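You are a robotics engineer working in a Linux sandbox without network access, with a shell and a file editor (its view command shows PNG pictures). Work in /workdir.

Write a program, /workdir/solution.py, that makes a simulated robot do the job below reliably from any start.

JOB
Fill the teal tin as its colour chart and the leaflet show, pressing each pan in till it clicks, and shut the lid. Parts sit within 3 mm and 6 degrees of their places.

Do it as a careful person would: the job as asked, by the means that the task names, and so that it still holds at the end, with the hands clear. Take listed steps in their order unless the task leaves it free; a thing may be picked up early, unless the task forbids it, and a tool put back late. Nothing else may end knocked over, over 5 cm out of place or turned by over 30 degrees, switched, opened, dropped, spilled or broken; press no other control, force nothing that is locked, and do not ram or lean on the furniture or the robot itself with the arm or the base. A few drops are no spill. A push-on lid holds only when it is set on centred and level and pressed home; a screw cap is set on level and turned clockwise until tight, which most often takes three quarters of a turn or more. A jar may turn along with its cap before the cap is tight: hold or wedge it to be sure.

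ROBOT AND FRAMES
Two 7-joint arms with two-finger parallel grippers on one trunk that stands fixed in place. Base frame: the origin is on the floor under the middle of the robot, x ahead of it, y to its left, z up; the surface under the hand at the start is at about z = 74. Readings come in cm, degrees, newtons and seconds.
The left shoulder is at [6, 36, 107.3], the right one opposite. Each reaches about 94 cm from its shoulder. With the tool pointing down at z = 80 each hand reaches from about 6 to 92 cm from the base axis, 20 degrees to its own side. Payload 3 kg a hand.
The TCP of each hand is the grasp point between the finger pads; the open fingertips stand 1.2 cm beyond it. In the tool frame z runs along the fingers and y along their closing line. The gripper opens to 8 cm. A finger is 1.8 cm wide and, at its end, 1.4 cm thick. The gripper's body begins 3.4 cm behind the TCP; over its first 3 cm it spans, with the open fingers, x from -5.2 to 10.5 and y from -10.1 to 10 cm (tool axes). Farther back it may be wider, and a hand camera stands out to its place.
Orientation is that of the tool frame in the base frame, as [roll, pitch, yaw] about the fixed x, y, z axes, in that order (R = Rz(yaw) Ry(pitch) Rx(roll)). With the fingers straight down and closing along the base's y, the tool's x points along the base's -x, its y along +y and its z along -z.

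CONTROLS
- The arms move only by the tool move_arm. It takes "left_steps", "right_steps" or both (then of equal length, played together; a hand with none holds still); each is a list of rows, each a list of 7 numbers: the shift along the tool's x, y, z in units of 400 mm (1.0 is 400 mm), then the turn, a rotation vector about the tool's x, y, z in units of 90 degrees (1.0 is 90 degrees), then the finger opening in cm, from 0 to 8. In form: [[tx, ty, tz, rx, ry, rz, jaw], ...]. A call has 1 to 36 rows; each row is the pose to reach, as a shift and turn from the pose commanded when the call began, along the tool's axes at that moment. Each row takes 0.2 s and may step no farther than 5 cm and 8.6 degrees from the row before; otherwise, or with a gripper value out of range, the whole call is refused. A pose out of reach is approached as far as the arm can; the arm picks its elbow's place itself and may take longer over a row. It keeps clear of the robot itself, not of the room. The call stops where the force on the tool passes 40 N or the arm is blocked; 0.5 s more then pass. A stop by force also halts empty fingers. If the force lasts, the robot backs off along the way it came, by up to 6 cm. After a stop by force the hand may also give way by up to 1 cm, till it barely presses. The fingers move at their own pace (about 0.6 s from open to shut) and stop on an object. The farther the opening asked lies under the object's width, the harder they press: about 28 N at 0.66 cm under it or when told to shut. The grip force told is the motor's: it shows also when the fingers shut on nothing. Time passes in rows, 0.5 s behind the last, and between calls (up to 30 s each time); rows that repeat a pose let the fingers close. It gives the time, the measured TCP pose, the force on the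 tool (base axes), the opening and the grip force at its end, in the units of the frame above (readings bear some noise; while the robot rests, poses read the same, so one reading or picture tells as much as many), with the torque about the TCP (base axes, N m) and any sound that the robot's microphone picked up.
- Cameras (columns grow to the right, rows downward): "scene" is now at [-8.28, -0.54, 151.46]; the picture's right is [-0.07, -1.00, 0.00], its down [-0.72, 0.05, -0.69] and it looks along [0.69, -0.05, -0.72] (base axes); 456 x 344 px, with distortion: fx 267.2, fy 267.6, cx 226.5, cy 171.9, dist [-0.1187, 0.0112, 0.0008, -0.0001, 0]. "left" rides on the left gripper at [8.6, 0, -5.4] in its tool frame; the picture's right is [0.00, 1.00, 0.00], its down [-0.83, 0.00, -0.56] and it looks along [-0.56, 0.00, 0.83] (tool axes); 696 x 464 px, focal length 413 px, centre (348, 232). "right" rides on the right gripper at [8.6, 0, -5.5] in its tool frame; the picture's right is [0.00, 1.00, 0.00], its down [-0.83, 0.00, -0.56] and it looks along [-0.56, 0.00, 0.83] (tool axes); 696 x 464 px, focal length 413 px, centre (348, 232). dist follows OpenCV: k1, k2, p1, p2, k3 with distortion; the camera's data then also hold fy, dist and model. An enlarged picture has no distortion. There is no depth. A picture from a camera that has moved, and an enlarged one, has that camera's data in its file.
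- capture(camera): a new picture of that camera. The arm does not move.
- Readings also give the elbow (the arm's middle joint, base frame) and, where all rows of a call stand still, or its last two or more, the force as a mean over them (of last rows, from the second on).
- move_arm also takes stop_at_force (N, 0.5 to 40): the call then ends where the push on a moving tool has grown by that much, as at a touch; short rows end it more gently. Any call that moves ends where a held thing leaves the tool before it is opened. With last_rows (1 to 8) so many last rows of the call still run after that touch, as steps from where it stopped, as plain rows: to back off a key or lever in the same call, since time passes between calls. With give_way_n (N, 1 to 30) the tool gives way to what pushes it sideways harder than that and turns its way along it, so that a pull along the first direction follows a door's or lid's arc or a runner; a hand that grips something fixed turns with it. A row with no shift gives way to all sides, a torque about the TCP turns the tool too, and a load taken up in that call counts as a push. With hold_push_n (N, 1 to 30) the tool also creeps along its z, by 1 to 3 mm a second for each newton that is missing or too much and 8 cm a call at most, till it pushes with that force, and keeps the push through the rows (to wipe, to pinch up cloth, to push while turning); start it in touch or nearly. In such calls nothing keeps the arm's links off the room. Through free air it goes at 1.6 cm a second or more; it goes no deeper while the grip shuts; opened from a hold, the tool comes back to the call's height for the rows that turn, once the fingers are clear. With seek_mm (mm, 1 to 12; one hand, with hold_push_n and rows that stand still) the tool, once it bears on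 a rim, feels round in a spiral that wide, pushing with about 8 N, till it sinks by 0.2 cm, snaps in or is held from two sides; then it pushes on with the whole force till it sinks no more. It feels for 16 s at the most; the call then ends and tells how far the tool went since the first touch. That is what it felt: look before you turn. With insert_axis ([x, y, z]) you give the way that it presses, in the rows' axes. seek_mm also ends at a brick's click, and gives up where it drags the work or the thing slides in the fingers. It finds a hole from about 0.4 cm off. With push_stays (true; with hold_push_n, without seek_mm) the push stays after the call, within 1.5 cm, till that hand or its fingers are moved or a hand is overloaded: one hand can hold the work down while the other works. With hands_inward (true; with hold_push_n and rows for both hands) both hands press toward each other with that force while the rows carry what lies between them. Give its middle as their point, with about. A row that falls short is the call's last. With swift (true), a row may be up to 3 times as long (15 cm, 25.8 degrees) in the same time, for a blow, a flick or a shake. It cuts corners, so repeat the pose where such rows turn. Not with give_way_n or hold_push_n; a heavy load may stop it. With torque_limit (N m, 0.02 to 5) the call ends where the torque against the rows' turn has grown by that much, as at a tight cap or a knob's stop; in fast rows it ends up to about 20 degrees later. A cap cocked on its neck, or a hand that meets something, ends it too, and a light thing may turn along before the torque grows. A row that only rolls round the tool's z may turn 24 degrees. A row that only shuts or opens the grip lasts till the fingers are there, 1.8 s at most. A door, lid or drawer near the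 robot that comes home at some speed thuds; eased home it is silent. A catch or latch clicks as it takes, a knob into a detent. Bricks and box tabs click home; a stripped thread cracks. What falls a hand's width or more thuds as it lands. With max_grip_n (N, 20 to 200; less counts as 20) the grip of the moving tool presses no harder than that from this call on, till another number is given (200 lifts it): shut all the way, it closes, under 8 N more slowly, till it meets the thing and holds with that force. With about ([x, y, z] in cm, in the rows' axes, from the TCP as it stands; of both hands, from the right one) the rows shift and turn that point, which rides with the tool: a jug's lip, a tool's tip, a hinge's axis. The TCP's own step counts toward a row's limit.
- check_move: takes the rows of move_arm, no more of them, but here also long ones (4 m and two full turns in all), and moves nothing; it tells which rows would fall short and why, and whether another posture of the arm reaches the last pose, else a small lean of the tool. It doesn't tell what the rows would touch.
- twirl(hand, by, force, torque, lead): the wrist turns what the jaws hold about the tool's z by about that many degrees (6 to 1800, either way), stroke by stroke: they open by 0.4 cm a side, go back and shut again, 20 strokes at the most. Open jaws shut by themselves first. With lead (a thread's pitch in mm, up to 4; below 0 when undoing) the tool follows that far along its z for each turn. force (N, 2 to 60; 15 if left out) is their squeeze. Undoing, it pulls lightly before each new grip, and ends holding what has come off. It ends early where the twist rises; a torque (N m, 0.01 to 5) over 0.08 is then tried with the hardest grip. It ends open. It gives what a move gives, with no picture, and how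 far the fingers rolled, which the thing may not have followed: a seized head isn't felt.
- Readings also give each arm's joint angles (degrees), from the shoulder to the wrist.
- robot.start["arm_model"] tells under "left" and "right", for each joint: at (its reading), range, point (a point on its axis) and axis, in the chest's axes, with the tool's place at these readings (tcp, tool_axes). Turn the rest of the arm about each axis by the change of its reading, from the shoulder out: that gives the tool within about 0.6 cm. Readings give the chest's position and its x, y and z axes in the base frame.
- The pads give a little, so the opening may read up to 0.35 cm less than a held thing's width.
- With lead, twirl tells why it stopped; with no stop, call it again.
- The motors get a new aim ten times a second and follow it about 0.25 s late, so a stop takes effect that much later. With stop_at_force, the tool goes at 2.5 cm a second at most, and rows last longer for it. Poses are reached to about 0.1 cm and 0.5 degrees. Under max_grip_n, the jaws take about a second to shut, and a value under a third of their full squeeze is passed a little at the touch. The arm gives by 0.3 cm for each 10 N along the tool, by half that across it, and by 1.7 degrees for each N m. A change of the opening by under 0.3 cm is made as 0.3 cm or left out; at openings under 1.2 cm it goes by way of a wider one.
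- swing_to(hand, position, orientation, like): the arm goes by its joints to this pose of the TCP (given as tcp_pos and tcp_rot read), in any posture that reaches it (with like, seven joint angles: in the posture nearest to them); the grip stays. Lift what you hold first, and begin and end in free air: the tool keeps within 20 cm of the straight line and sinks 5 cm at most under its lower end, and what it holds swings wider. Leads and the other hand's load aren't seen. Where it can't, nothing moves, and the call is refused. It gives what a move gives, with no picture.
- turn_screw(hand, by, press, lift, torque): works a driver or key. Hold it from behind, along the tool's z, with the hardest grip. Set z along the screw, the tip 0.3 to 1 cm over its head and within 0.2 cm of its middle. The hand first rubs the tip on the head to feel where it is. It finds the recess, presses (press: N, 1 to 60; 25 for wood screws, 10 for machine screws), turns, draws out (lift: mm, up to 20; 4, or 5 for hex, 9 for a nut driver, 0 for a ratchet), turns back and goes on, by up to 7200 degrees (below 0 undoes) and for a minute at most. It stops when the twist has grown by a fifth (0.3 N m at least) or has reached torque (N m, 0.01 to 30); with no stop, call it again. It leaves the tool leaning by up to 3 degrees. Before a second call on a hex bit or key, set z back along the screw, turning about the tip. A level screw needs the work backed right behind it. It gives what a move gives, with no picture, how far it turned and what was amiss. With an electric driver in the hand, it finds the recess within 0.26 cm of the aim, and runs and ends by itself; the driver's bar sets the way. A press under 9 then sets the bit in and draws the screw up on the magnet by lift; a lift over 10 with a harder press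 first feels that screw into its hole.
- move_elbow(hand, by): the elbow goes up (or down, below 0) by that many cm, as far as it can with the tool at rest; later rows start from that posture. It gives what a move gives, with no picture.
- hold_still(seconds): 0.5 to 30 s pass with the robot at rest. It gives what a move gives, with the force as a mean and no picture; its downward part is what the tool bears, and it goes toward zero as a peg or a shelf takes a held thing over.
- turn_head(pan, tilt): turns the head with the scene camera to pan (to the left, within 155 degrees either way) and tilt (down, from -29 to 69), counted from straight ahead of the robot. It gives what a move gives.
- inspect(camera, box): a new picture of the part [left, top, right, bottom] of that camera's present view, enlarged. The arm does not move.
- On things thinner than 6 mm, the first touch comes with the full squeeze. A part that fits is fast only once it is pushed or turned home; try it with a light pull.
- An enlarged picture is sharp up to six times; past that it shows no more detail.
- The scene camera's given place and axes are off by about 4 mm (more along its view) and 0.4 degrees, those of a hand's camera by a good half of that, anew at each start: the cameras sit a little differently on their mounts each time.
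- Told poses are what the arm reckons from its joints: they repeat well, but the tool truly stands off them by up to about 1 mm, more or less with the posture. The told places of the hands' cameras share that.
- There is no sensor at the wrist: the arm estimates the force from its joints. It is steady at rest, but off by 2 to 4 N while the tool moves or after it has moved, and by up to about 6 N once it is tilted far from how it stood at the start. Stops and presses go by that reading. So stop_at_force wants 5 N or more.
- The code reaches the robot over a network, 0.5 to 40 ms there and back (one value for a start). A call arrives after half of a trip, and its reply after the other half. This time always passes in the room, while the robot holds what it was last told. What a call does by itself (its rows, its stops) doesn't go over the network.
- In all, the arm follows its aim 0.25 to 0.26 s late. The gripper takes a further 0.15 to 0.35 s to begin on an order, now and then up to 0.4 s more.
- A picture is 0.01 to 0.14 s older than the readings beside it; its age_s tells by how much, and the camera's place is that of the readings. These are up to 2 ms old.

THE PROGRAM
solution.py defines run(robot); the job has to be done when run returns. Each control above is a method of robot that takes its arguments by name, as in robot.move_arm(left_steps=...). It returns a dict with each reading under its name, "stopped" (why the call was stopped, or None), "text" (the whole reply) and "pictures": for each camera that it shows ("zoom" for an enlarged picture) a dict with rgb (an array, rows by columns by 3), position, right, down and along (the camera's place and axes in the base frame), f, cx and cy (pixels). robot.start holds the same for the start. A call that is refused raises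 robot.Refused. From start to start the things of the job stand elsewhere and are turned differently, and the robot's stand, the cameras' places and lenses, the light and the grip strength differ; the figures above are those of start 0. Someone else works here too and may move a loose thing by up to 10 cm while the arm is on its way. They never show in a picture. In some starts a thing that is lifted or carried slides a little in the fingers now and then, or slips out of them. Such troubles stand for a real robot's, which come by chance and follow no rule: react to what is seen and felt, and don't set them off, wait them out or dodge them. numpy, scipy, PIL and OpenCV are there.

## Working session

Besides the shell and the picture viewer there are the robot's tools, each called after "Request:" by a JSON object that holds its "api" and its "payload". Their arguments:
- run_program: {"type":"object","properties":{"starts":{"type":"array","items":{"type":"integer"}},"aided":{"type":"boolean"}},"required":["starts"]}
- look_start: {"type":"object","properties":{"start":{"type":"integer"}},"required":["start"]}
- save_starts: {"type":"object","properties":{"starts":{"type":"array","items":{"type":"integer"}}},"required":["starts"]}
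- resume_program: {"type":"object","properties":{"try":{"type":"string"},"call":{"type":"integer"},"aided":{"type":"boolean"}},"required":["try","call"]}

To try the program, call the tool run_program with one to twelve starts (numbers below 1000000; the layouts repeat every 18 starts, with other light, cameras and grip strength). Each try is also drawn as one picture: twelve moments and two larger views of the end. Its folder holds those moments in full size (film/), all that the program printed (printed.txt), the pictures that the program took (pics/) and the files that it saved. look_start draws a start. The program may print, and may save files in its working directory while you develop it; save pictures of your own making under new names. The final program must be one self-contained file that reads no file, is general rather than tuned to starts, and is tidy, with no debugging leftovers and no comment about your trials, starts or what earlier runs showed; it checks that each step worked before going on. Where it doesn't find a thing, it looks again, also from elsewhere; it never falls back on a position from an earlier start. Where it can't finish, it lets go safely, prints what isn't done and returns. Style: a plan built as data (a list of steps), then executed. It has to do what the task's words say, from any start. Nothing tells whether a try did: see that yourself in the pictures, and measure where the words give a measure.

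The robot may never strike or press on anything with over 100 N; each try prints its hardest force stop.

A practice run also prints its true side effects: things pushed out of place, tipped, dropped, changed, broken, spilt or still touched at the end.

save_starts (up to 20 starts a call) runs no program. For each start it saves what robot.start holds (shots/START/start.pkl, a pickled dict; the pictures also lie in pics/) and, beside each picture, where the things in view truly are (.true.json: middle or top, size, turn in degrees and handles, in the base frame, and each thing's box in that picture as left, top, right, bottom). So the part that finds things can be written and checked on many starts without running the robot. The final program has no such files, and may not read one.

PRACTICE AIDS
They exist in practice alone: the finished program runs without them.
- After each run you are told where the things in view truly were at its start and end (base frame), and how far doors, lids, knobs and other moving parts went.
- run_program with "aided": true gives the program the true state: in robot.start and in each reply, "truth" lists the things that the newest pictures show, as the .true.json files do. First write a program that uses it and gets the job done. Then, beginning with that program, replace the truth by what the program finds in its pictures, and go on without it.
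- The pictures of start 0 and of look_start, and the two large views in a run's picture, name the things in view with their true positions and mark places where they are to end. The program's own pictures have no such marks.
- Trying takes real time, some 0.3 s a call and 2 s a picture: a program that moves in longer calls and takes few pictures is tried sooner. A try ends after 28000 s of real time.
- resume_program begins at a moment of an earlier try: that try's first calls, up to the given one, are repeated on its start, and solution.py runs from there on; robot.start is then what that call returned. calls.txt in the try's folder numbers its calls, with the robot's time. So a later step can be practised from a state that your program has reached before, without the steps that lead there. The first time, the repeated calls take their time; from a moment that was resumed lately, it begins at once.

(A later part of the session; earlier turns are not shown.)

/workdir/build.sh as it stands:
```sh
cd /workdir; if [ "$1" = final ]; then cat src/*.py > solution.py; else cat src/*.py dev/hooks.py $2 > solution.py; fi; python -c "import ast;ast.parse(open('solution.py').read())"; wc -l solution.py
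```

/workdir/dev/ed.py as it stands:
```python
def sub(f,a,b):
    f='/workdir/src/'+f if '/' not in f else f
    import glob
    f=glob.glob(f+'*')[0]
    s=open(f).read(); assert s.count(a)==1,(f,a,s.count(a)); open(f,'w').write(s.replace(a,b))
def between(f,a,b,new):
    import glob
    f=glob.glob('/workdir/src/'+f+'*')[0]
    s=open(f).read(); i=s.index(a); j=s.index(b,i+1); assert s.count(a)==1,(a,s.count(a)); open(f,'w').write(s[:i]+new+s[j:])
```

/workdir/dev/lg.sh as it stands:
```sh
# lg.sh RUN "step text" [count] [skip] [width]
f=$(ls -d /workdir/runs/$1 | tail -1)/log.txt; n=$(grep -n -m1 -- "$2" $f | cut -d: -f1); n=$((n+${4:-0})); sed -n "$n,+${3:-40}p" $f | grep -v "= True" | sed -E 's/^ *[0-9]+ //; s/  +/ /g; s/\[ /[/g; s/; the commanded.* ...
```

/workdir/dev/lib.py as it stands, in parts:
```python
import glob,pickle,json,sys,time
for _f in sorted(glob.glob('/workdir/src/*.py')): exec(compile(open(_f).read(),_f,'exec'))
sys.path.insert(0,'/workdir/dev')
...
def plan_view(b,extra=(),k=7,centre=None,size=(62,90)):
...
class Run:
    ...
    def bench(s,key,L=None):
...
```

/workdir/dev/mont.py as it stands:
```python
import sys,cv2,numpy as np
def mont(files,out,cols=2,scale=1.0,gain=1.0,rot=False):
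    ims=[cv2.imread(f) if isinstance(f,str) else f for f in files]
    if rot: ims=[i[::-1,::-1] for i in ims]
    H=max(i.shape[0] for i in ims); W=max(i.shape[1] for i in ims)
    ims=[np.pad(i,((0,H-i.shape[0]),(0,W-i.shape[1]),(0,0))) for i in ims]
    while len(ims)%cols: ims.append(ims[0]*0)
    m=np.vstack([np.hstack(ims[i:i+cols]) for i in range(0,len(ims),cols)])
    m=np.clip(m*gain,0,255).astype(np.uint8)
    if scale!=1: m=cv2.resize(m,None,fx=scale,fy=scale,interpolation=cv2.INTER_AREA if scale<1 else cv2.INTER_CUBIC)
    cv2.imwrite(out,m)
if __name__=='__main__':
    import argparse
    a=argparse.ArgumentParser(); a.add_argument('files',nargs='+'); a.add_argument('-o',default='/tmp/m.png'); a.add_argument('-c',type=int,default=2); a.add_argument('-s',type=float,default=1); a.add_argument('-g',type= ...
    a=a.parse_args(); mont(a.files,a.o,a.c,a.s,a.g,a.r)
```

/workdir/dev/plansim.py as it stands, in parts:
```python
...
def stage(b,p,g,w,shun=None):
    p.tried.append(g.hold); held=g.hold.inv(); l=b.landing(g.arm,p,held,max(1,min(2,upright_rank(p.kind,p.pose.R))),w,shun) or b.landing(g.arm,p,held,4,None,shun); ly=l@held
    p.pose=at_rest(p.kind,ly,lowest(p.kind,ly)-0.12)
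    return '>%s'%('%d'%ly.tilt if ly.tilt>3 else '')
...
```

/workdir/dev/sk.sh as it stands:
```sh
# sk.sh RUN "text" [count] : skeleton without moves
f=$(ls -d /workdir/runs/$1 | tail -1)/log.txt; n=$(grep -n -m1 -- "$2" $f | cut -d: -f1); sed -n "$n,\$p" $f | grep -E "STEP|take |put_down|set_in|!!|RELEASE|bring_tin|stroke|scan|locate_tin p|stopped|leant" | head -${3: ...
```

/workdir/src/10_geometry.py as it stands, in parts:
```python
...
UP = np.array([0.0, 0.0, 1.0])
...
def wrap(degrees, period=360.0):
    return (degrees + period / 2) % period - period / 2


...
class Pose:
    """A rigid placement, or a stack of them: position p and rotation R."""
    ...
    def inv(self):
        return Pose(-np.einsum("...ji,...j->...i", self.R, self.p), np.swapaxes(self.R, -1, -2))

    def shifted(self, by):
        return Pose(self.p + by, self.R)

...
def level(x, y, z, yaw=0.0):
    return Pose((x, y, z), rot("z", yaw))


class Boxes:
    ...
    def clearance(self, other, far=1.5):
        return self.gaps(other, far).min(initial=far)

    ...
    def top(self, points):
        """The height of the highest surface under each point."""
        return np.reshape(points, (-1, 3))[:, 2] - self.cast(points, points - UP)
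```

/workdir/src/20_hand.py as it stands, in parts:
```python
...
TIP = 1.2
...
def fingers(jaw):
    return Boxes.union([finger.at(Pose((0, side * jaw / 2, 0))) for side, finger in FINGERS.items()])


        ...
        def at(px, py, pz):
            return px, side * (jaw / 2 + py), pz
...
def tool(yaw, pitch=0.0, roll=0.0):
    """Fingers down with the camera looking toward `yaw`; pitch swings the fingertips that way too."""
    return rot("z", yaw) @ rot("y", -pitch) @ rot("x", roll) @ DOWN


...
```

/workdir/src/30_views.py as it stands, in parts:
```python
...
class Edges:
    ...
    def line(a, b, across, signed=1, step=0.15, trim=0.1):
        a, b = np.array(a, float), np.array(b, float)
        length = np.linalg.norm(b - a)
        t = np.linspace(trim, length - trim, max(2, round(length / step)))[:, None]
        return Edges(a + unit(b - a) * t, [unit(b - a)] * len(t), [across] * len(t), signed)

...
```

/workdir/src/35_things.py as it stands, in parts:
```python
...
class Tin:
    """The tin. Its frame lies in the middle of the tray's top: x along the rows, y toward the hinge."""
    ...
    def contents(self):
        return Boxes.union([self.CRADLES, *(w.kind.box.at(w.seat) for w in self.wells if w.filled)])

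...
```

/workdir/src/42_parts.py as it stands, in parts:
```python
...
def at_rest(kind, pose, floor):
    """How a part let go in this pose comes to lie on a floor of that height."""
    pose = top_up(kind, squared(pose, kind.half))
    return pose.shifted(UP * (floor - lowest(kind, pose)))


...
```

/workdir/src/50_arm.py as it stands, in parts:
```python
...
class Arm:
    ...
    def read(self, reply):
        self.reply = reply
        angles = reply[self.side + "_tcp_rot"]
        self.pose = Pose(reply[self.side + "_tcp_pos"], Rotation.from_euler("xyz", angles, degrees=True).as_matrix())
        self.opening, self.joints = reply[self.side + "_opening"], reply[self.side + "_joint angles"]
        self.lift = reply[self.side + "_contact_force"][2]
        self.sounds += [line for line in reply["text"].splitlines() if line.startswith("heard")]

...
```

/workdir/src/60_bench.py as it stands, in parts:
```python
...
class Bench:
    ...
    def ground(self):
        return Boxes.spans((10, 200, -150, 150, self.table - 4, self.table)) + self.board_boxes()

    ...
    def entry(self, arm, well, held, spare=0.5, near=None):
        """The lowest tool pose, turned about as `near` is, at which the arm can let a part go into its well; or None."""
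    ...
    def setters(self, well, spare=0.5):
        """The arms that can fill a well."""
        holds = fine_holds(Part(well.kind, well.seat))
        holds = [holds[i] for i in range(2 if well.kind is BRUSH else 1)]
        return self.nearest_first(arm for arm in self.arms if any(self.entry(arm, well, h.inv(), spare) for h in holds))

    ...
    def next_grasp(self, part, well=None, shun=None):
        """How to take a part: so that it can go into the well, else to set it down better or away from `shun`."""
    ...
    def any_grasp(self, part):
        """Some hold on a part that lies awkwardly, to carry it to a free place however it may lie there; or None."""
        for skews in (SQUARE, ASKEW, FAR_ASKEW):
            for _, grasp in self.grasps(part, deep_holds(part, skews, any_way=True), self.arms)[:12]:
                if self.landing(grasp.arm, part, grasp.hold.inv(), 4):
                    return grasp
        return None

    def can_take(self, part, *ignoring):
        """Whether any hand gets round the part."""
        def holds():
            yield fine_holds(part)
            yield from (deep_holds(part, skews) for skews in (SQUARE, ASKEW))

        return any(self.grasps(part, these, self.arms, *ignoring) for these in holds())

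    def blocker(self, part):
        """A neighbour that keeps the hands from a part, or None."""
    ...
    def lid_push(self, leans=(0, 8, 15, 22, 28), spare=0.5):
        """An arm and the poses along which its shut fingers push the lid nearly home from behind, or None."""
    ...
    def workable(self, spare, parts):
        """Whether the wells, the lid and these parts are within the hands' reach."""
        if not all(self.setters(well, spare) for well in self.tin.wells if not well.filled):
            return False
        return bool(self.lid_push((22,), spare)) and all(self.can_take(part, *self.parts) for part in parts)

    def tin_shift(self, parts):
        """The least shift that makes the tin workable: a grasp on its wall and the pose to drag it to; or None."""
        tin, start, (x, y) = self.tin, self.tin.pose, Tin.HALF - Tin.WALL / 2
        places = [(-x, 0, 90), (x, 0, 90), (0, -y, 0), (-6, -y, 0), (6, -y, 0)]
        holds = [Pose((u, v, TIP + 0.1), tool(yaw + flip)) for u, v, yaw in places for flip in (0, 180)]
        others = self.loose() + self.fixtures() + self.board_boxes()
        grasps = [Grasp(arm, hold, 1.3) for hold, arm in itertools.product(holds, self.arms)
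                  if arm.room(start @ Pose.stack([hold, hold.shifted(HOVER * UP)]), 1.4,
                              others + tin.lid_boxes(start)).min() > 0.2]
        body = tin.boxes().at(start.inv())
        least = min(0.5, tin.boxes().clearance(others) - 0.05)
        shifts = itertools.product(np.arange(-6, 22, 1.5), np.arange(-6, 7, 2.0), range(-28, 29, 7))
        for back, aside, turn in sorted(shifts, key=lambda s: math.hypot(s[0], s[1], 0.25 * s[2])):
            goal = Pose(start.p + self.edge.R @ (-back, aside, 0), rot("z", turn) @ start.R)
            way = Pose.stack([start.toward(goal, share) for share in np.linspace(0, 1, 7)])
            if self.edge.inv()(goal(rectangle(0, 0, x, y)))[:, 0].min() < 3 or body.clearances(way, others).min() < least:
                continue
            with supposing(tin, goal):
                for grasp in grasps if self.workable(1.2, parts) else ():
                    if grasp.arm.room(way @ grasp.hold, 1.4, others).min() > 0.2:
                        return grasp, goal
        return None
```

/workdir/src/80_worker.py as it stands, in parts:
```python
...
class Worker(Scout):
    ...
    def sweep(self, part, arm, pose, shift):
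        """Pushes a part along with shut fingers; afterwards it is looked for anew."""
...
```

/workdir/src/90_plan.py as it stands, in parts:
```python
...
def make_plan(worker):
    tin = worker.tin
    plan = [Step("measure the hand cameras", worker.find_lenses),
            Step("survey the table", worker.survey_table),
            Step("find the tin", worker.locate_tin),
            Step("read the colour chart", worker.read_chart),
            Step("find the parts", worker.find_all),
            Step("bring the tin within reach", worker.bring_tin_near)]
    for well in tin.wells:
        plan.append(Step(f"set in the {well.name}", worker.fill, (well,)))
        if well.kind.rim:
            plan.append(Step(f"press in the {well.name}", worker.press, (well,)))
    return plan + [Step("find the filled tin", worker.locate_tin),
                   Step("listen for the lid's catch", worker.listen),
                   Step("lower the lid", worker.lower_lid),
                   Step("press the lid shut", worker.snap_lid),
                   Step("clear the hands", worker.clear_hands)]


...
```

```bash
cd /workdir; cat src/20_hand.py; sed -n '/^class Tin/,/def marks/p' src/35_things.py; python - <<'E'
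exec(open('dev/lib.py').read())
t=Tin(); x,y=Tin.HALF-Tin.WALL/2
for u,v in ((x,0),(x+0.15,0),(x+0.2,0),(x,-2.3),(x,2.3)):
    h=Pose((u,v,TIP+0.1),tool(90))
    print(u,v,fingers(1.3).at(h).clearance(Tin.CRADLES))
E
```

```text
# ---------------------------------------------------------------- the hand

DOWN = np.diag([-1.0, 1.0, -1.0])
TIP = 1.2
WIDE = 8.0
LENS = Pose((8.58, 0.0, -5.5), np.column_stack([(0, 1, 0), unit((-0.827, 0, -0.562)), unit((-0.562, 0, 0.827))]))
LENS_SLANT = angle_between(LENS.R[:, 2], UP)
PALM = Boxes.spans((-3.2, 3.2, -10.2, 10.2, -10.0, -3.4), (-5.3, -3.0, -1.8, 1.8, -8.5, -3.5),
                   (3.0, 10.6, -1.4, 1.4, -10.0, -3.4), (-5.5, 5.5, -5.5, 5.5, -27.0, -10.0))
WRIST = Boxes.spans((-6.0, 6.0) * 3)
FINGERS = {side: Boxes.spans((-0.92, 0.92, 0, 1.42 * side, -0.6, TIP), (-1.05, 1.05, 0, 2.7 * side, -3.5, -0.6))
           for side in (-1, 1)}


def fingers(jaw):
    return Boxes.union([finger.at(Pose((0, side * jaw / 2, 0))) for side, finger in FINGERS.items()])


def finger_edges(jaw):
    """Edges of the fingers and their pads that the hand's camera sees, in the tool frame."""
    edges = Edges()
    for side, (x, y), (tip_x, tip_z), (top_y, top_z) in ((-1, (0.917, 0.957), (0.869, 0.974), (0.817, -0.613)),
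                                                         (1, (0.914, 0.930), (0.626, 1.179), (0.788, -0.617))):
        def at(px, py, pz):
            return px, side * (jaw / 2 + py), pz
        fine = dict(step=0.05, trim=0.0)
        edges += Edges.line(at(x, y, -0.4), at(x, y, 0.8), (0, side, 0), **fine)
        edges += Edges.line(at(0.9, y + 0.5, -0.4), at(0.9, y + 0.5, 0.8), (0, side, 0), signed=0, **fine)
        edges += Edges.line(at(tip_x, 0.25, tip_z), at(tip_x, 0.8, tip_z), (0, 0, 1), signed=0, **fine)
        edges += Edges.line(at(0.6, top_y, top_z), at(-0.6, top_y, top_z), (0, side, 0), **fine)
    return edges


def tool(yaw, pitch=0.0, roll=0.0):
    """Fingers down with the camera looking toward `yaw`; pitch swings the fingertips that way too."""
    return rot("z", yaw) @ rot("y", -pitch) @ rot("x", roll) @ DOWN


def slant(pose):
    """How far a tool pose is from pointing straight down."""
    return 180 - pose.tilt


class Tin:
    """The tin. Its frame lies in the middle of the tray's top: x along the rows, y toward the hinge."""

    HALF = np.array([11.3, 7.0])
    TRAY = 0.8
    RIM = 0.42
    WALL = 0.14
    HINGE = np.array([0.0, 7.0, 0.4])
    LID_DEPTH = 1.25
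    AJAR = 7.0
    CHART_DEPTH = 1.1
    CHART_LANE = 0.4
    SWATCH_HALF = (1.1, 1.6)
    CRADLES = Boxes.spans(*((x - 0.25, x + 0.25, -0.9, 0.9, 0, 0.8) for x in (-8.9, -3.2, 3.2, 8.9)))
    DECK = Boxes.spans((-HALF[0], HALF[0], -HALF[1], HALF[1], -TRAY, -0.03))
    round = False

    def __init__(self):
        self.pose, self.angle = None, 125.0
        self.rows = [[Well(f"{row} row, pan {i + 1}", PAN, 2.7 * i - 9.2, y, swatch=(2.7 * i - 9.2, on_lid))
                      for i in range(6)] for row, y, on_lid in (("back", 3.5, -2.1), ("front", -3.5, 2.9))]
        self.extras = [Well("eraser", ERASER, 8.5, -3.5), Well("round pan", ROUND, 8.5, 3.5)]
        self.cradle = Well("brush", BRUSH, 0.0, 0.0)
        self.wells = [*self.rows[0], *self.rows[1], *self.extras, self.cradle]
        x, y = self.HALF
        self.sides = [(-x, x, -y, self.WALL - y), (-x, x, y - self.WALL, y), (-x, self.WALL - x, -y, y),
                      (x - self.WALL, x, -y, y)]

    def mouths(self, eye):
        edges = sum((well.mouth for well in self.wells if not well.filled), Edges())
        return edges[~self.contents().grown(0.08).hide(eye, edges.points)]

    def paints(self):
        return sum((well.paint for well in self.wells if well.filled), Edges())

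    def marks(self, pose, view):
11.23 0 0.01000000000000062
11.38 0 0.16000000000000097
11.43 0 0.2099999999999999
11.23 -2.3 0.47999999999999987
11.23 2.3 0.47999999999999987
```

```bash
cd /workdir; sed -n '/def contents/,/def lid(/p' src/35_things.py; python - <<'E'
exec(open('dev/ed.py').read())
sub('60','''        places = [(-x, 0, 90), (x, 0, 90), (0, -y, 0), (-6, -y, 0), (6, -y, 0)]
        holds = [Pose((u, v, TIP + 0.1), tool(yaw + flip)) for u, v, yaw in places for flip in (0, 180)]
''','''        places = [(-x - 0.2, 0, 90), (x + 0.2, 0, 90), (0, -y, 0), (-6, -y, 0), (6, -y, 0)]
        holds = [Pose((u, v, TIP + 0.1), tool(yaw + flip)) for u, v, yaw in places for flip in (0, 180)]
        holds = [hold for hold in holds if fingers(1.3).at(hold).clearance(tin.contents()) > 0.15]
''')
E
python - <<'E'
exec(open('/workdir/dev/lib.py').read())
t=Tin(); x,y=Tin.HALF-Tin.WALL/2
for filled in (False,True):
    for w in t.wells: w.filled=filled
    for u,v,yaw in [(-x - 0.2, 0, 90), (x + 0.2, 0, 90), (0, -y, 0), (-6, -y, 0), (6, -y, 0)]:
        print(filled,round(u,2),round(v,2),round(fingers(1.3).at(Pose((u,v,TIP+0.1),tool(yaw))).clearance(t.contents()),2))
E
cat dev/plansim.py | head -60
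```

```text
    def contents(self):
        return Boxes.union([self.CRADLES, *(w.kind.box.at(w.seat) for w in self.wells if w.filled)])

    def base_boxes(self, pose):
        x, y = self.HALF
        tray = Boxes.spans((-x, x, -y, y, -self.TRAY, 0), *((*side, 0, self.RIM) for side in self.sides))
        return (tray + self.contents()).at(pose)

    def boxes(self):
        return self.base_boxes(self.pose) + self.lid_boxes(self.pose)


BOARD_HALF = np.array([12.0, 10.0])
BOARD_HEIGHT = 0.6
BOARD_EDGES = Edges.ring(rectangle(0, 0, *BOARD_HALF), False, signed=0, step=0.5, trim=1.5)
BRUSH_RESTS = Boxes.spans(*((x - 0.4, x + 0.4, -1.0, 1.0, -1.6, 0.1) for x in (-3.2, 3.2)))
BEYOND_TABLE = Boxes.spans((-60, 100, 67, 120, 0, 100), (-60, 100, -120, -67, 0, 100))
PAN_WHITE = 0.89  # of the white of the chart's paper
LEAFLET_SIZE = (42.0, 29.7)
LEAFLET_LEAN = rot("y", 30)


False -11.43 0 0.21
False 11.43 0 0.21
False 0 -6.93 1.5
False -6 -6.93 1.5
False 6 -6.93 1.5
True -11.43 0 0.21
True 11.43 0 0.21
True 0 -6.93 -0.34
True -6 -6.93 -0.34
True 6 -6.93 -0.32
exec(open('/workdir/dev/lib.py').read())
B=pickle.load(open('/workdir/dev/benches.pkl','rb'))
names='yellow orange red pink purple blue teal green beige brown grey black eraser gold brush'.split()
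class R_: pass
def bench(L):
    r=R_(); r.start=pickle.load(open(f'/workdir/shots/{L}/start.pkl','rb')); arms=[Arm(r,s) for s in ('left','right')]
    for a in arms: a.pose=a.rest
    o=B[L]; b=Bench(arms,74.0); b.boards=[Pose(*x) for x in o['boards']]; e=Pose(*o['edge']); b.edge=e.along(e.inv()(np.mean([x.p for x in b.boards],0))*(0,1,0)); b.walls=BEYOND_TABLE.at(b.edge); b.leaflet=Pose(*o['leaflet']); b.tin.pose=Pose(*o['tin'])
    for n,k,p in o['parts']:
        q=Part({x.name:x for x in (*KINDS,BRUSH)}[k],Pose(*p)); q.name=n; b.parts.append(q)
    return b
def stage(b,p,g,w,shun=None):
    p.tried.append(g.hold); held=g.hold.inv(); l=b.landing(g.arm,p,held,max(1,min(2,upright_rank(p.kind,p.pose.R))),w,shun) or b.landing(g.arm,p,held,4,None,shun); ly=l@held
    p.pose=at_rest(p.kind,ly,lowest(p.kind,ly)-0.12)
    return '>%s'%('%d'%ly.tilt if ly.tilt>3 else '')
if __name__=='__main__':
  for L in eval(sys.argv[1]):
    b=bench(L); t0=time.time(); line=[]
    free=[p for p in b.parts if b.can_take(p,b.tin,*b.parts)]; line.append(str([p.name for p in b.parts if p not in free]))
    if not b.workable(0.5,free):
        m=b.tin_shift(free)
        if m: line.append('SHIFT %s %s %.0f'%(m[0].arm.side,(m[1].p-b.tin.pose.p).round(1),wrap(m[1].yaw-b.tin.pose.yaw))); b.tin.pose=m[1]
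        else: line.append('NOSHIFT!')
    line.append('(%.1fs)'%(time.time()-t0))
    for n,w in zip(names,b.tin.wells):
        p=[p for p in b.parts if n in p.name][0]; s=''; takers=b.setters(w)
        for _ in range(4):
            g=b.next_grasp(p,w) if takers else None
            if not g:
                o=b.blocker(p); g=o and b.next_grasp(o,shun=p)
                if g: s+='[%s%s]'%(o.name,stage(b,o,g,None,p)); continue
                sw=not b.can_take(p) and b.sweep(p)
                if sw:
                    e=p.pose.shifted(sw[2]); p.pose=at_rest(p.kind,e,b.ground().top(e.p+3*UP)[0]); s+='SWEEP%s%d%s'%(sw[0].side[0],slant(sw[1]),sw[2].round(0)); continue
                g=b.any_grasp(p)
                if g: s+='ANY'+stage(b,p,g,w); continue
                s+='!!NONE'; break
            sl=slant(p.pose@g.hold); s+=g.arm.side[0].upper()+('%d'%sl if sl>4 else '')
            ax=abs(g.hold.R[:,1]).max(); s+='~' if ax<0.99 and not p.kind.round else ''
            if b.entry(g.arm,w,g.hold.inv()): break
            s+=stage(b,p,g,w)
        b.parts.remove(p); w.filled=True; line.append(s)
    lp=b.lid_push(); line.append('lid %s %d'%(lp[0].side,slant(lp[1][0])) if lp else 'NOLID!')
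    print(L,' '.join(line),'%.1fs'%(time.time()-t0),flush=True)
```

```bash
cd /workdir; sh build.sh dev; nproc; for r in "range(0,6)" "range(6,12)" "range(12,18)"; do python dev/plansim.py "$r" > "/tmp/ps_$(echo $r | tr -dc 0-9).txt" 2>&1 & done; wait; cat /tmp/ps_06.txt /tmp/ps_612.txt /tmp/ps_1218.txt | cut -c1-230
```

```text
2439 solution.py
2
0 [] (0.7s) L R10 L>L L R R L>L L R L4 L L R R R lid right 14 2.9s
1 [] (0.9s) L R L L R L L L R L18 L L R R R lid right 0 1.5s
2 [] SHIFT right [-10.5   0.    0. ] 21 (7.1s) L>R R12 R L15>R R L>R L>R L>R R23~>R L>R R30~>R L12>L R11 R R7 lid right 0 14.7s
3 [] SHIFT right [-1.5  0.   0. ] 0 (3.3s) R R R>R L12>37L R43~>R L R19 R R R R34>R L R R R lid right 0 5.9s
4 [] (0.6s) L R L L R L L L R L L12>L L R R R lid right 7 2.0s
5 [] SHIFT right [ 0. -4.  0.] 0 (16.7s) L43>R R L>R L>R R L>R [large brown pan>]L23>18L L>L R L>R R R R R R lid right 0 25.7s
6 [] SHIFT right [-3.  0.  0.] 0 (0.8s) R R R L12>R R L>R L L R L>R R14 L12>R R11 R R lid right 21 7.3s
7 [] (0.8s) R12~>6R R>R L L R L L>L L R L L L R R24 R lid right 0 4.5s
8 [] (0.7s) L R L L R L>R L>L L R7>R L L13 L R16 R R lid right 14 4.8s
9 [] (0.8s) L R L L R R L L R L L L R R R lid right 0 1.5s
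10 [] (0.7s) L R18 L>R L>R R L>R L L R L>L L R>L R R R lid right 14 8.6s
11 [] (0.6s) R>R R18 R R9 R L>R L L R L>R R L>R R R R lid right 14 5.1s
12 [] SHIFT right [-4.5  0.   0. ] -14 (2.4s) L>R R12 R R R12>36R L12>R L24>L L R L>R R R R R R lid right 14 10.5s
13 [] SHIFT left [-4.5  0.   0. ] -7 (1.3s) L R>L L L R L>R L22 L R>R L L L R R9 R lid right 21 9.2s
14 [] (0.7s) L R L L R L L L R L L R24>5L R R R lid right 0 1.6s
15 [] SHIFT right [-7.5  0.   0. ] 21 (4.8s) L>R R11 L>R L23>R R L>R L34>R L>R R L>R R L23>R R R R7 lid right 0 17.7s
16 [] (0.5s) L R20 L L R L>R L L5 R21 R12>36R L L R R18 R lid right 0 1.5s
17 [] (0.5s) L5 R16 L6 L R>R L L34>L L R L13 L L R16 R R lid right 0 1.2s
```

```bash
cd /workdir; cat > /tmp/t2.py <<'E'
import sys
src=sys.argv[1]
exec(open('/workdir/dev/lib.py').read().replace('/workdir/src/*.py','/workdir/'+src+'/*.py'))
for pat in ('039_start92','039_start87','040_start105','040_start102','040_start103','039_start95','039_start96','039_start93'):
    r=Run(pat); b=r.bench('bring the tin within reach')
    free=[p for p in b.parts if b.can_take(p,b.tin,*b.parts)]
    if b.workable(0.5,free): print(pat,'ok'); continue
    m=b.tin_shift(free); print(pat,m[0].arm.side,m[0].hold.p,(m[1].p-b.tin.pose.p).round(1),round(wrap(m[1].yaw-b.tin.pose.yaw)),flush=True)
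E
python /tmp/t2.py src > /tmp/a.txt & python /tmp/t2.py src_bak6 > /tmp/b.txt; wait; cat /tmp/a.txt; echo; cat /tmp/b.txt
```

```text
Traceback (most recent call last):
  File "/tmp/t2.py", line 8, in <module>
    m=b.tin_shift(free); print(pat,m[0].arm.side,m[0].hold.p,(m[1].p-b.tin.pose.p).round(1),round(wrap(m[1].yaw-b.tin.pose.yaw)),flush=True)
                                   ~^^^
TypeError: 'NoneType' object is not subscriptable
Traceback (most recent call last):
  File "/tmp/t2.py", line 8, in <module>
    m=b.tin_shift(free); print(pat,m[0].arm.side,m[0].hold.p,(m[1].p-b.tin.pose.p).round(1),round(wrap(m[1].yaw-b.tin.pose.yaw)),flush=True)
                                   ~^^^
TypeError: 'NoneType' object is not subscriptable
```

```bash
cd /workdir; sh dev/sk.sh 039_start92 'STEP bring the tin' 14 200; sh dev/lg.sh 039_start92 'STEP bring the tin' 16 0 200; cat > /tmp/t3.py <<'E'
exec(open('/workdir/dev/lib.py').read())
r=Run('039_start92'); b=r.bench('bring the tin within reach')
free=[p for p in b.parts if b.can_take(p,b.tin,*b.parts)]
print(len(free),len(b.parts),[ (p.pose.p,b.can_take(p,*b.parts)) for p in free if not b.can_take(p,*b.parts)])
t=time.time(); m=b.tin_shift([]); print(time.time()-t,m[0].arm.side,m[0].hold.p,(m[1].p-b.tin.pose.p).round(1),round(wrap(m[1].yaw-b.tin.pose.yaw)))
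cv2.imwrite('/tmp/p92.png',plan_view(b,k=9))
E
python /tmp/t3.py
```

```text
c50 #### STEP bring the tin within reach
c50 bring_tin_near
c64 locate_tin p64 ([71.28 -19.74 74.75] y-175.6 t0.1) s0.99 n2617) d [-0.01 0. 0. ] 0.1
c64 #### STEP set in the back row, pan 1
c64 take pan([73.79 19.39 75.4 ] y17.0 t0.0)[1.04 0.88 0.17] G(left ([0. 0. 0.8] y180.0 t0.0) 4.7)
c74 put_down back row, pan 1
c78 RELEASE back row, pan 1 [8.38 -18.24 -0.69] yaw -37.4 tilt 1.1 held [-0.18 -0.03 0.98]
c81 take pan([70.9 -4.74 74.83] y-32.6 t0.0)[1.03 0.86 0.2 ] G(right ([0. 0. 1.2] y-90.0 t0.0) 3.5)
c91 set_in back row, pan 1 ([80.72 -22.47 76.55] y94.3 t0.4)
c103 RELEASE back row, pan 1 [-0.03 -0. -0.24] yaw -0.1 tilt 0.1 held [-0.02 -0.02 1.23]
c107 #### STEP press in the back row, pan 1
c114 #### STEP set in the back row, pan 2
c114 take pan([67.69 -51.59 75.13] y35.4 t12.5)[1.02 0.55 0.25] G(right ([0. 0. 1.2] y90.0 t0.0) 3.5)
c121 set_in back row, pan 2 ([78.07 -22.51 77.21] y94.8 t0.1)
c50 #### STEP bring the tin within reach
c50 bring_tin_near
c51 . r 17 [73.87 -19.39 99.61] [175.7 1.9 -72.3] F [-4. -1. -4.] o 1.35
c52 . r move_elbow [73.88 -19.36 99.64] [175.7 2. -72.4] F [-4. -1. -3.] o 1.35
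c53 . r 15 [75.1 -9.49 79.44] [179.6 -0.1 -17.2] F [-1. -1. -3.] o 1.35
c54 watch_tin p54 ([78.95 -17.72 74.75] y162.9 t0.1) s1.00 n482) d [0.1 0.04 0. ] 0.1
c55 . r 2 [75.26 -9.29 77.08] [-179.9 -0.1 -17.2] F [-4. -1. -2.] o 1.35
c56 . r 6 [75.29 -9.27 76.05] [-179.9 -0.1 -17.2] F [-3. 1. -2.] o 1.35
c57 . r 3 [75.29 -9.28 76.05] [-179.9 -0.1 -17.3] F [-3. 0. -3.] o 0.27
c58 . r 15 [64.86 -13.33 76.05] [-179.9 -0.1 4.2] F [-3. -3. -2.] o 0.27
c59 . r 3 [64.88 -13.33 76.04] [-179.8 0.3 4.2] F [-3. -3. -2.] o 1.26
c60 . r 6 [64.9 -13.33 79.55] [-179.8 0.4 4.1] F [-2. -0. -2.] o 1.26
c60 locate_tin
c61 . r 17 [65.62 -16.3 99.24] [174.5 1. -64.1] F [-2. -0. -1.] o 7.98
c62 . r 16 [66.76 -20.98 99.23] [179.8 -14.3 -166.1] F [-1. -1. 1.] o 7.98
c64 locate_tin p64 ([71.28 -19.74 74.75] y-175.6 t0.1) s0.99 n2617) d [-0.01 0. 0. ] 0.1
15 15 [(array([84.257, -1.269, 74.989]), False), (array([ 81.088, -36.25 ,  75.354]), False), (array([ 85.59 , -40.446,  76.101]), False)]
0.6002719402313232 right [ 6.   -6.93  1.3 ] [-7.5 -2.   0. ] 14
```

View /tmp/p92.png

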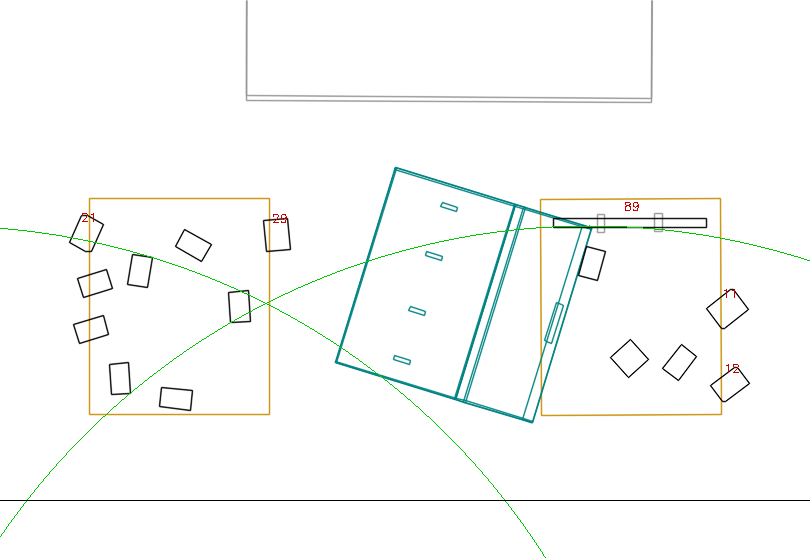

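```bash
cd /workdir; cat > dev/fullsim.py <<'E'
exec(open('/workdir/dev/plansim.py').read().split("if __name__")[0])
def near(b,line,*needed):
    for i,parts in enumerate(([p for p in b.parts if b.can_take(p,b.tin,*b.parts)],needed)):
        if b.workable(0.5,parts): return False
        m=b.tin_shift(parts)
        if m:
            line.append('SHIFT%d %s%s %s %.0f'%(i,m[0].arm.side[0],m[0].hold.p[:2].round(0),(m[1].p-b.tin.pose.p)[:2].round(1),wrap(m[1].yaw-b.tin.pose.yaw)))
            b.tin.pose=level(*(m[1].p+rng.normal(0,0.1,3)*(1,1,0)),m[1].yaw+rng.normal(0,0.4)); return True
    line.append('NOSHIFT!!'); return False
for L,seed in eval(sys.argv[1]):
    rng=np.random.default_rng(seed); b=bench(L); t0=time.time(); line=[]
    g0=rng.normal(0,0.12,3)*(1,1,0)
    b.tin.pose=b.tin.pose.shifted(g0+rng.normal(0,0.08,3)*(1,1,0))
    for p in b.parts: p.pose=p.pose.shifted(g0+rng.normal(0,0.08,3)*(1,1,0.3))
    near(b,line)
    for n,w in zip(names,b.tin.wells):
        p=[p for p in b.parts if n in p.name][0]; s=''
        for _ in range(7):
            if not b.setters(w):
                if not near(b,line): s+='!!NOSET'; break
                continue
            g=b.next_grasp(p,w)
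            if not g:
                o=b.blocker(p); g=o and b.next_grasp(o,shun=p)
                if g: s+='[%s%s]'%(o.name,stage(b,o,g,None,p)); continue
                sw=not b.can_take(p) and b.sweep(p)
                if sw:
                    e=p.pose.shifted(sw[2]); p.pose=at_rest(p.kind,e,b.ground().top(e.p+3*UP)[0]); s+='SWEEP'; continue
                g=b.any_grasp(p)
                if g: s+='ANY'+stage(b,p,g,w); continue
                if near(b,line,p): continue
                s+='!!NONE'+n; break
            s+=g.arm.side[0].upper()
            if b.entry(g.arm,w,g.hold.inv()): break
            s+=stage(b,p,g,w)
        else: s+='!!LOOP'
        b.parts.remove(p); w.filled=True; line.append(s)
    lp=b.lid_push() or near(b,line) and b.lid_push(); line.append('lid' if lp else '!!NOLID')
    print(L,seed,' '.join(line),'%.0fs'%(time.time()-t0),flush=True)
E
export OMP_NUM_THREADS=1 OPENBLAS_NUM_THREADS=1; timeout 570 python dev/fullsim.py "[(2,s) for s in range(8)]" > /tmp/a.txt 2>&1 & timeout 570 python dev/fullsim.py "[(L,s) for s in range(6) for L in (5,15)]" > /tmp/b.txt 2>&1; wait; cat /tmp/a.txt /tmp/b.txt | cut -c1-260
```

```text
2 0 SHIFT0 r[ 6. -7.] [-10.5   0. ] 21 L>R R R L>R R L>R L>R L>R R>R L>R R>R L>L R R R lid 9s
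2 1 SHIFT0 r[ 6. -7.] [-10.5   0. ] 21 L>R R R L>R R L>R L>R L>R R>R L>R R>R L>L R R R lid 7s
2 2 SHIFT0 r[ 6. -7.] [-10.5   0. ] 21 L>R R R L>R R L>R L>R L>R R>R L>R R>R L>L R R R lid 8s
2 3 SHIFT0 r[ 6. -7.] [-7.5  0. ] 28 L>R R R L>R R L>R L>R L>R R>R L>R SWEEPR>R L>R R R R lid 7s
2 4 SHIFT1 r[ 6. -7.] [-7.5 -2. ] 14 L>R R R L>R R>R L>R L>R L>R SHIFT0 l[11.  0.] [-1.5  2. ] -14 R>R L>R R>R L>R R R R lid 17s
2 5 SHIFT0 r[ 6. -7.] [-7.5  0. ] 21 L>R R R L>R R L>R L>R L>R R>R L>R SWEEPR>R L>R R R R lid 6s
2 6 SHIFT1 r[ 6. -7.] [-7.5 -2. ] 14 L>R R R L>R R>R L>R L>R L>R SHIFT0 l[11.  0.] [-3.  0.] 0 R>R L>R R>R L>L R R>R R lid 16s
2 7 SHIFT0 r[ 6. -7.] [-10.5   0. ] 21 L>R R R L>R R L>R L>R L>R R>R L>R R>R L>L R R R lid 7s
5 0 SHIFT0 r[-11.   0.] [ 0. -4.] 0 L>R R L>R L>R R L>R [large brown pan>]L>18L L>L R L>R R R R R R lid 20s
15 0 SHIFT0 r[-11.   0.] [-7.5  0. ] 21 L>R R L>R L>R R L>R L>R L>R R L>R R L>R R R R lid 9s
5 1 SHIFT0 r[-11.   0.] [ 0. -4.] 0 [large black pan>]L>R R L>R L>R R L>R SHIFT0 r[-11.   0.] [1.5 0. ] 0 L>20L L>L R L>R R R R R R lid 21s
15 1 SHIFT0 r[-11.   0.] [-7.5  0. ] 21 L>R R L>R L>R R L>R L>R L>R R L>R R L>R R R R lid 9s
5 2 SHIFT0 r[-11.   0.] [ 0. -4.] 0 [large black pan>]L>R R L>R L>R R L>R L>20L L>L R L>R R R R R R lid 17s
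15 2 SHIFT0 r[-11.   0.] [-7.5  0. ] 21 L>R R L>R L>R R L>R L>R L>R R L>R R L>R R R R lid 9s
5 3 SHIFT0 r[-11.   0.] [ 0. -4.] 0 [large black pan>]L>R R L>R L>R R L>R L>20L L>L R L>R R R R R R lid 16s
15 3 SHIFT0 r[-11.   0.] [-7.5  0. ] 21 L>R R L>R L>R R L>R L>R L>R R L>R R L>R R R R lid 9s
5 4 SHIFT0 r[-11.   0.] [ 0. -4.] 0 L>R R L>R L>R R L>R L>20L L>L R L>R R R R R R lid 16s
15 4 SHIFT0 r[-11.   0.] [-7.5  0. ] 21 L>R R L>R L>R R L>R L>R L>R R L>R R L>R R R R lid 10s
5 5 SHIFT0 r[-11.   0.] [ 0. -4.] 0 [large black pan>]L>R R L>R L>R R L>R [large brown pan>]L>18L L>L R L>R R R R R R lid 20s
15 5 SHIFT0 r[-11.   0.] [-7.5  0. ] 21 L>R R L>R L>R R L>R L>R L>R R L>R R L>R R R R lid 11s
```

```bash
cd /workdir; export OMP_NUM_THREADS=1 OPENBLAS_NUM_THREADS=1; (timeout 1500 python dev/fullsim.py "[(L,s) for s in range(10,16) for L in range(18)]" > /tmp/full.txt 2>&1 &) ; sh build.sh dev
```

```text
2439 solution.py
```

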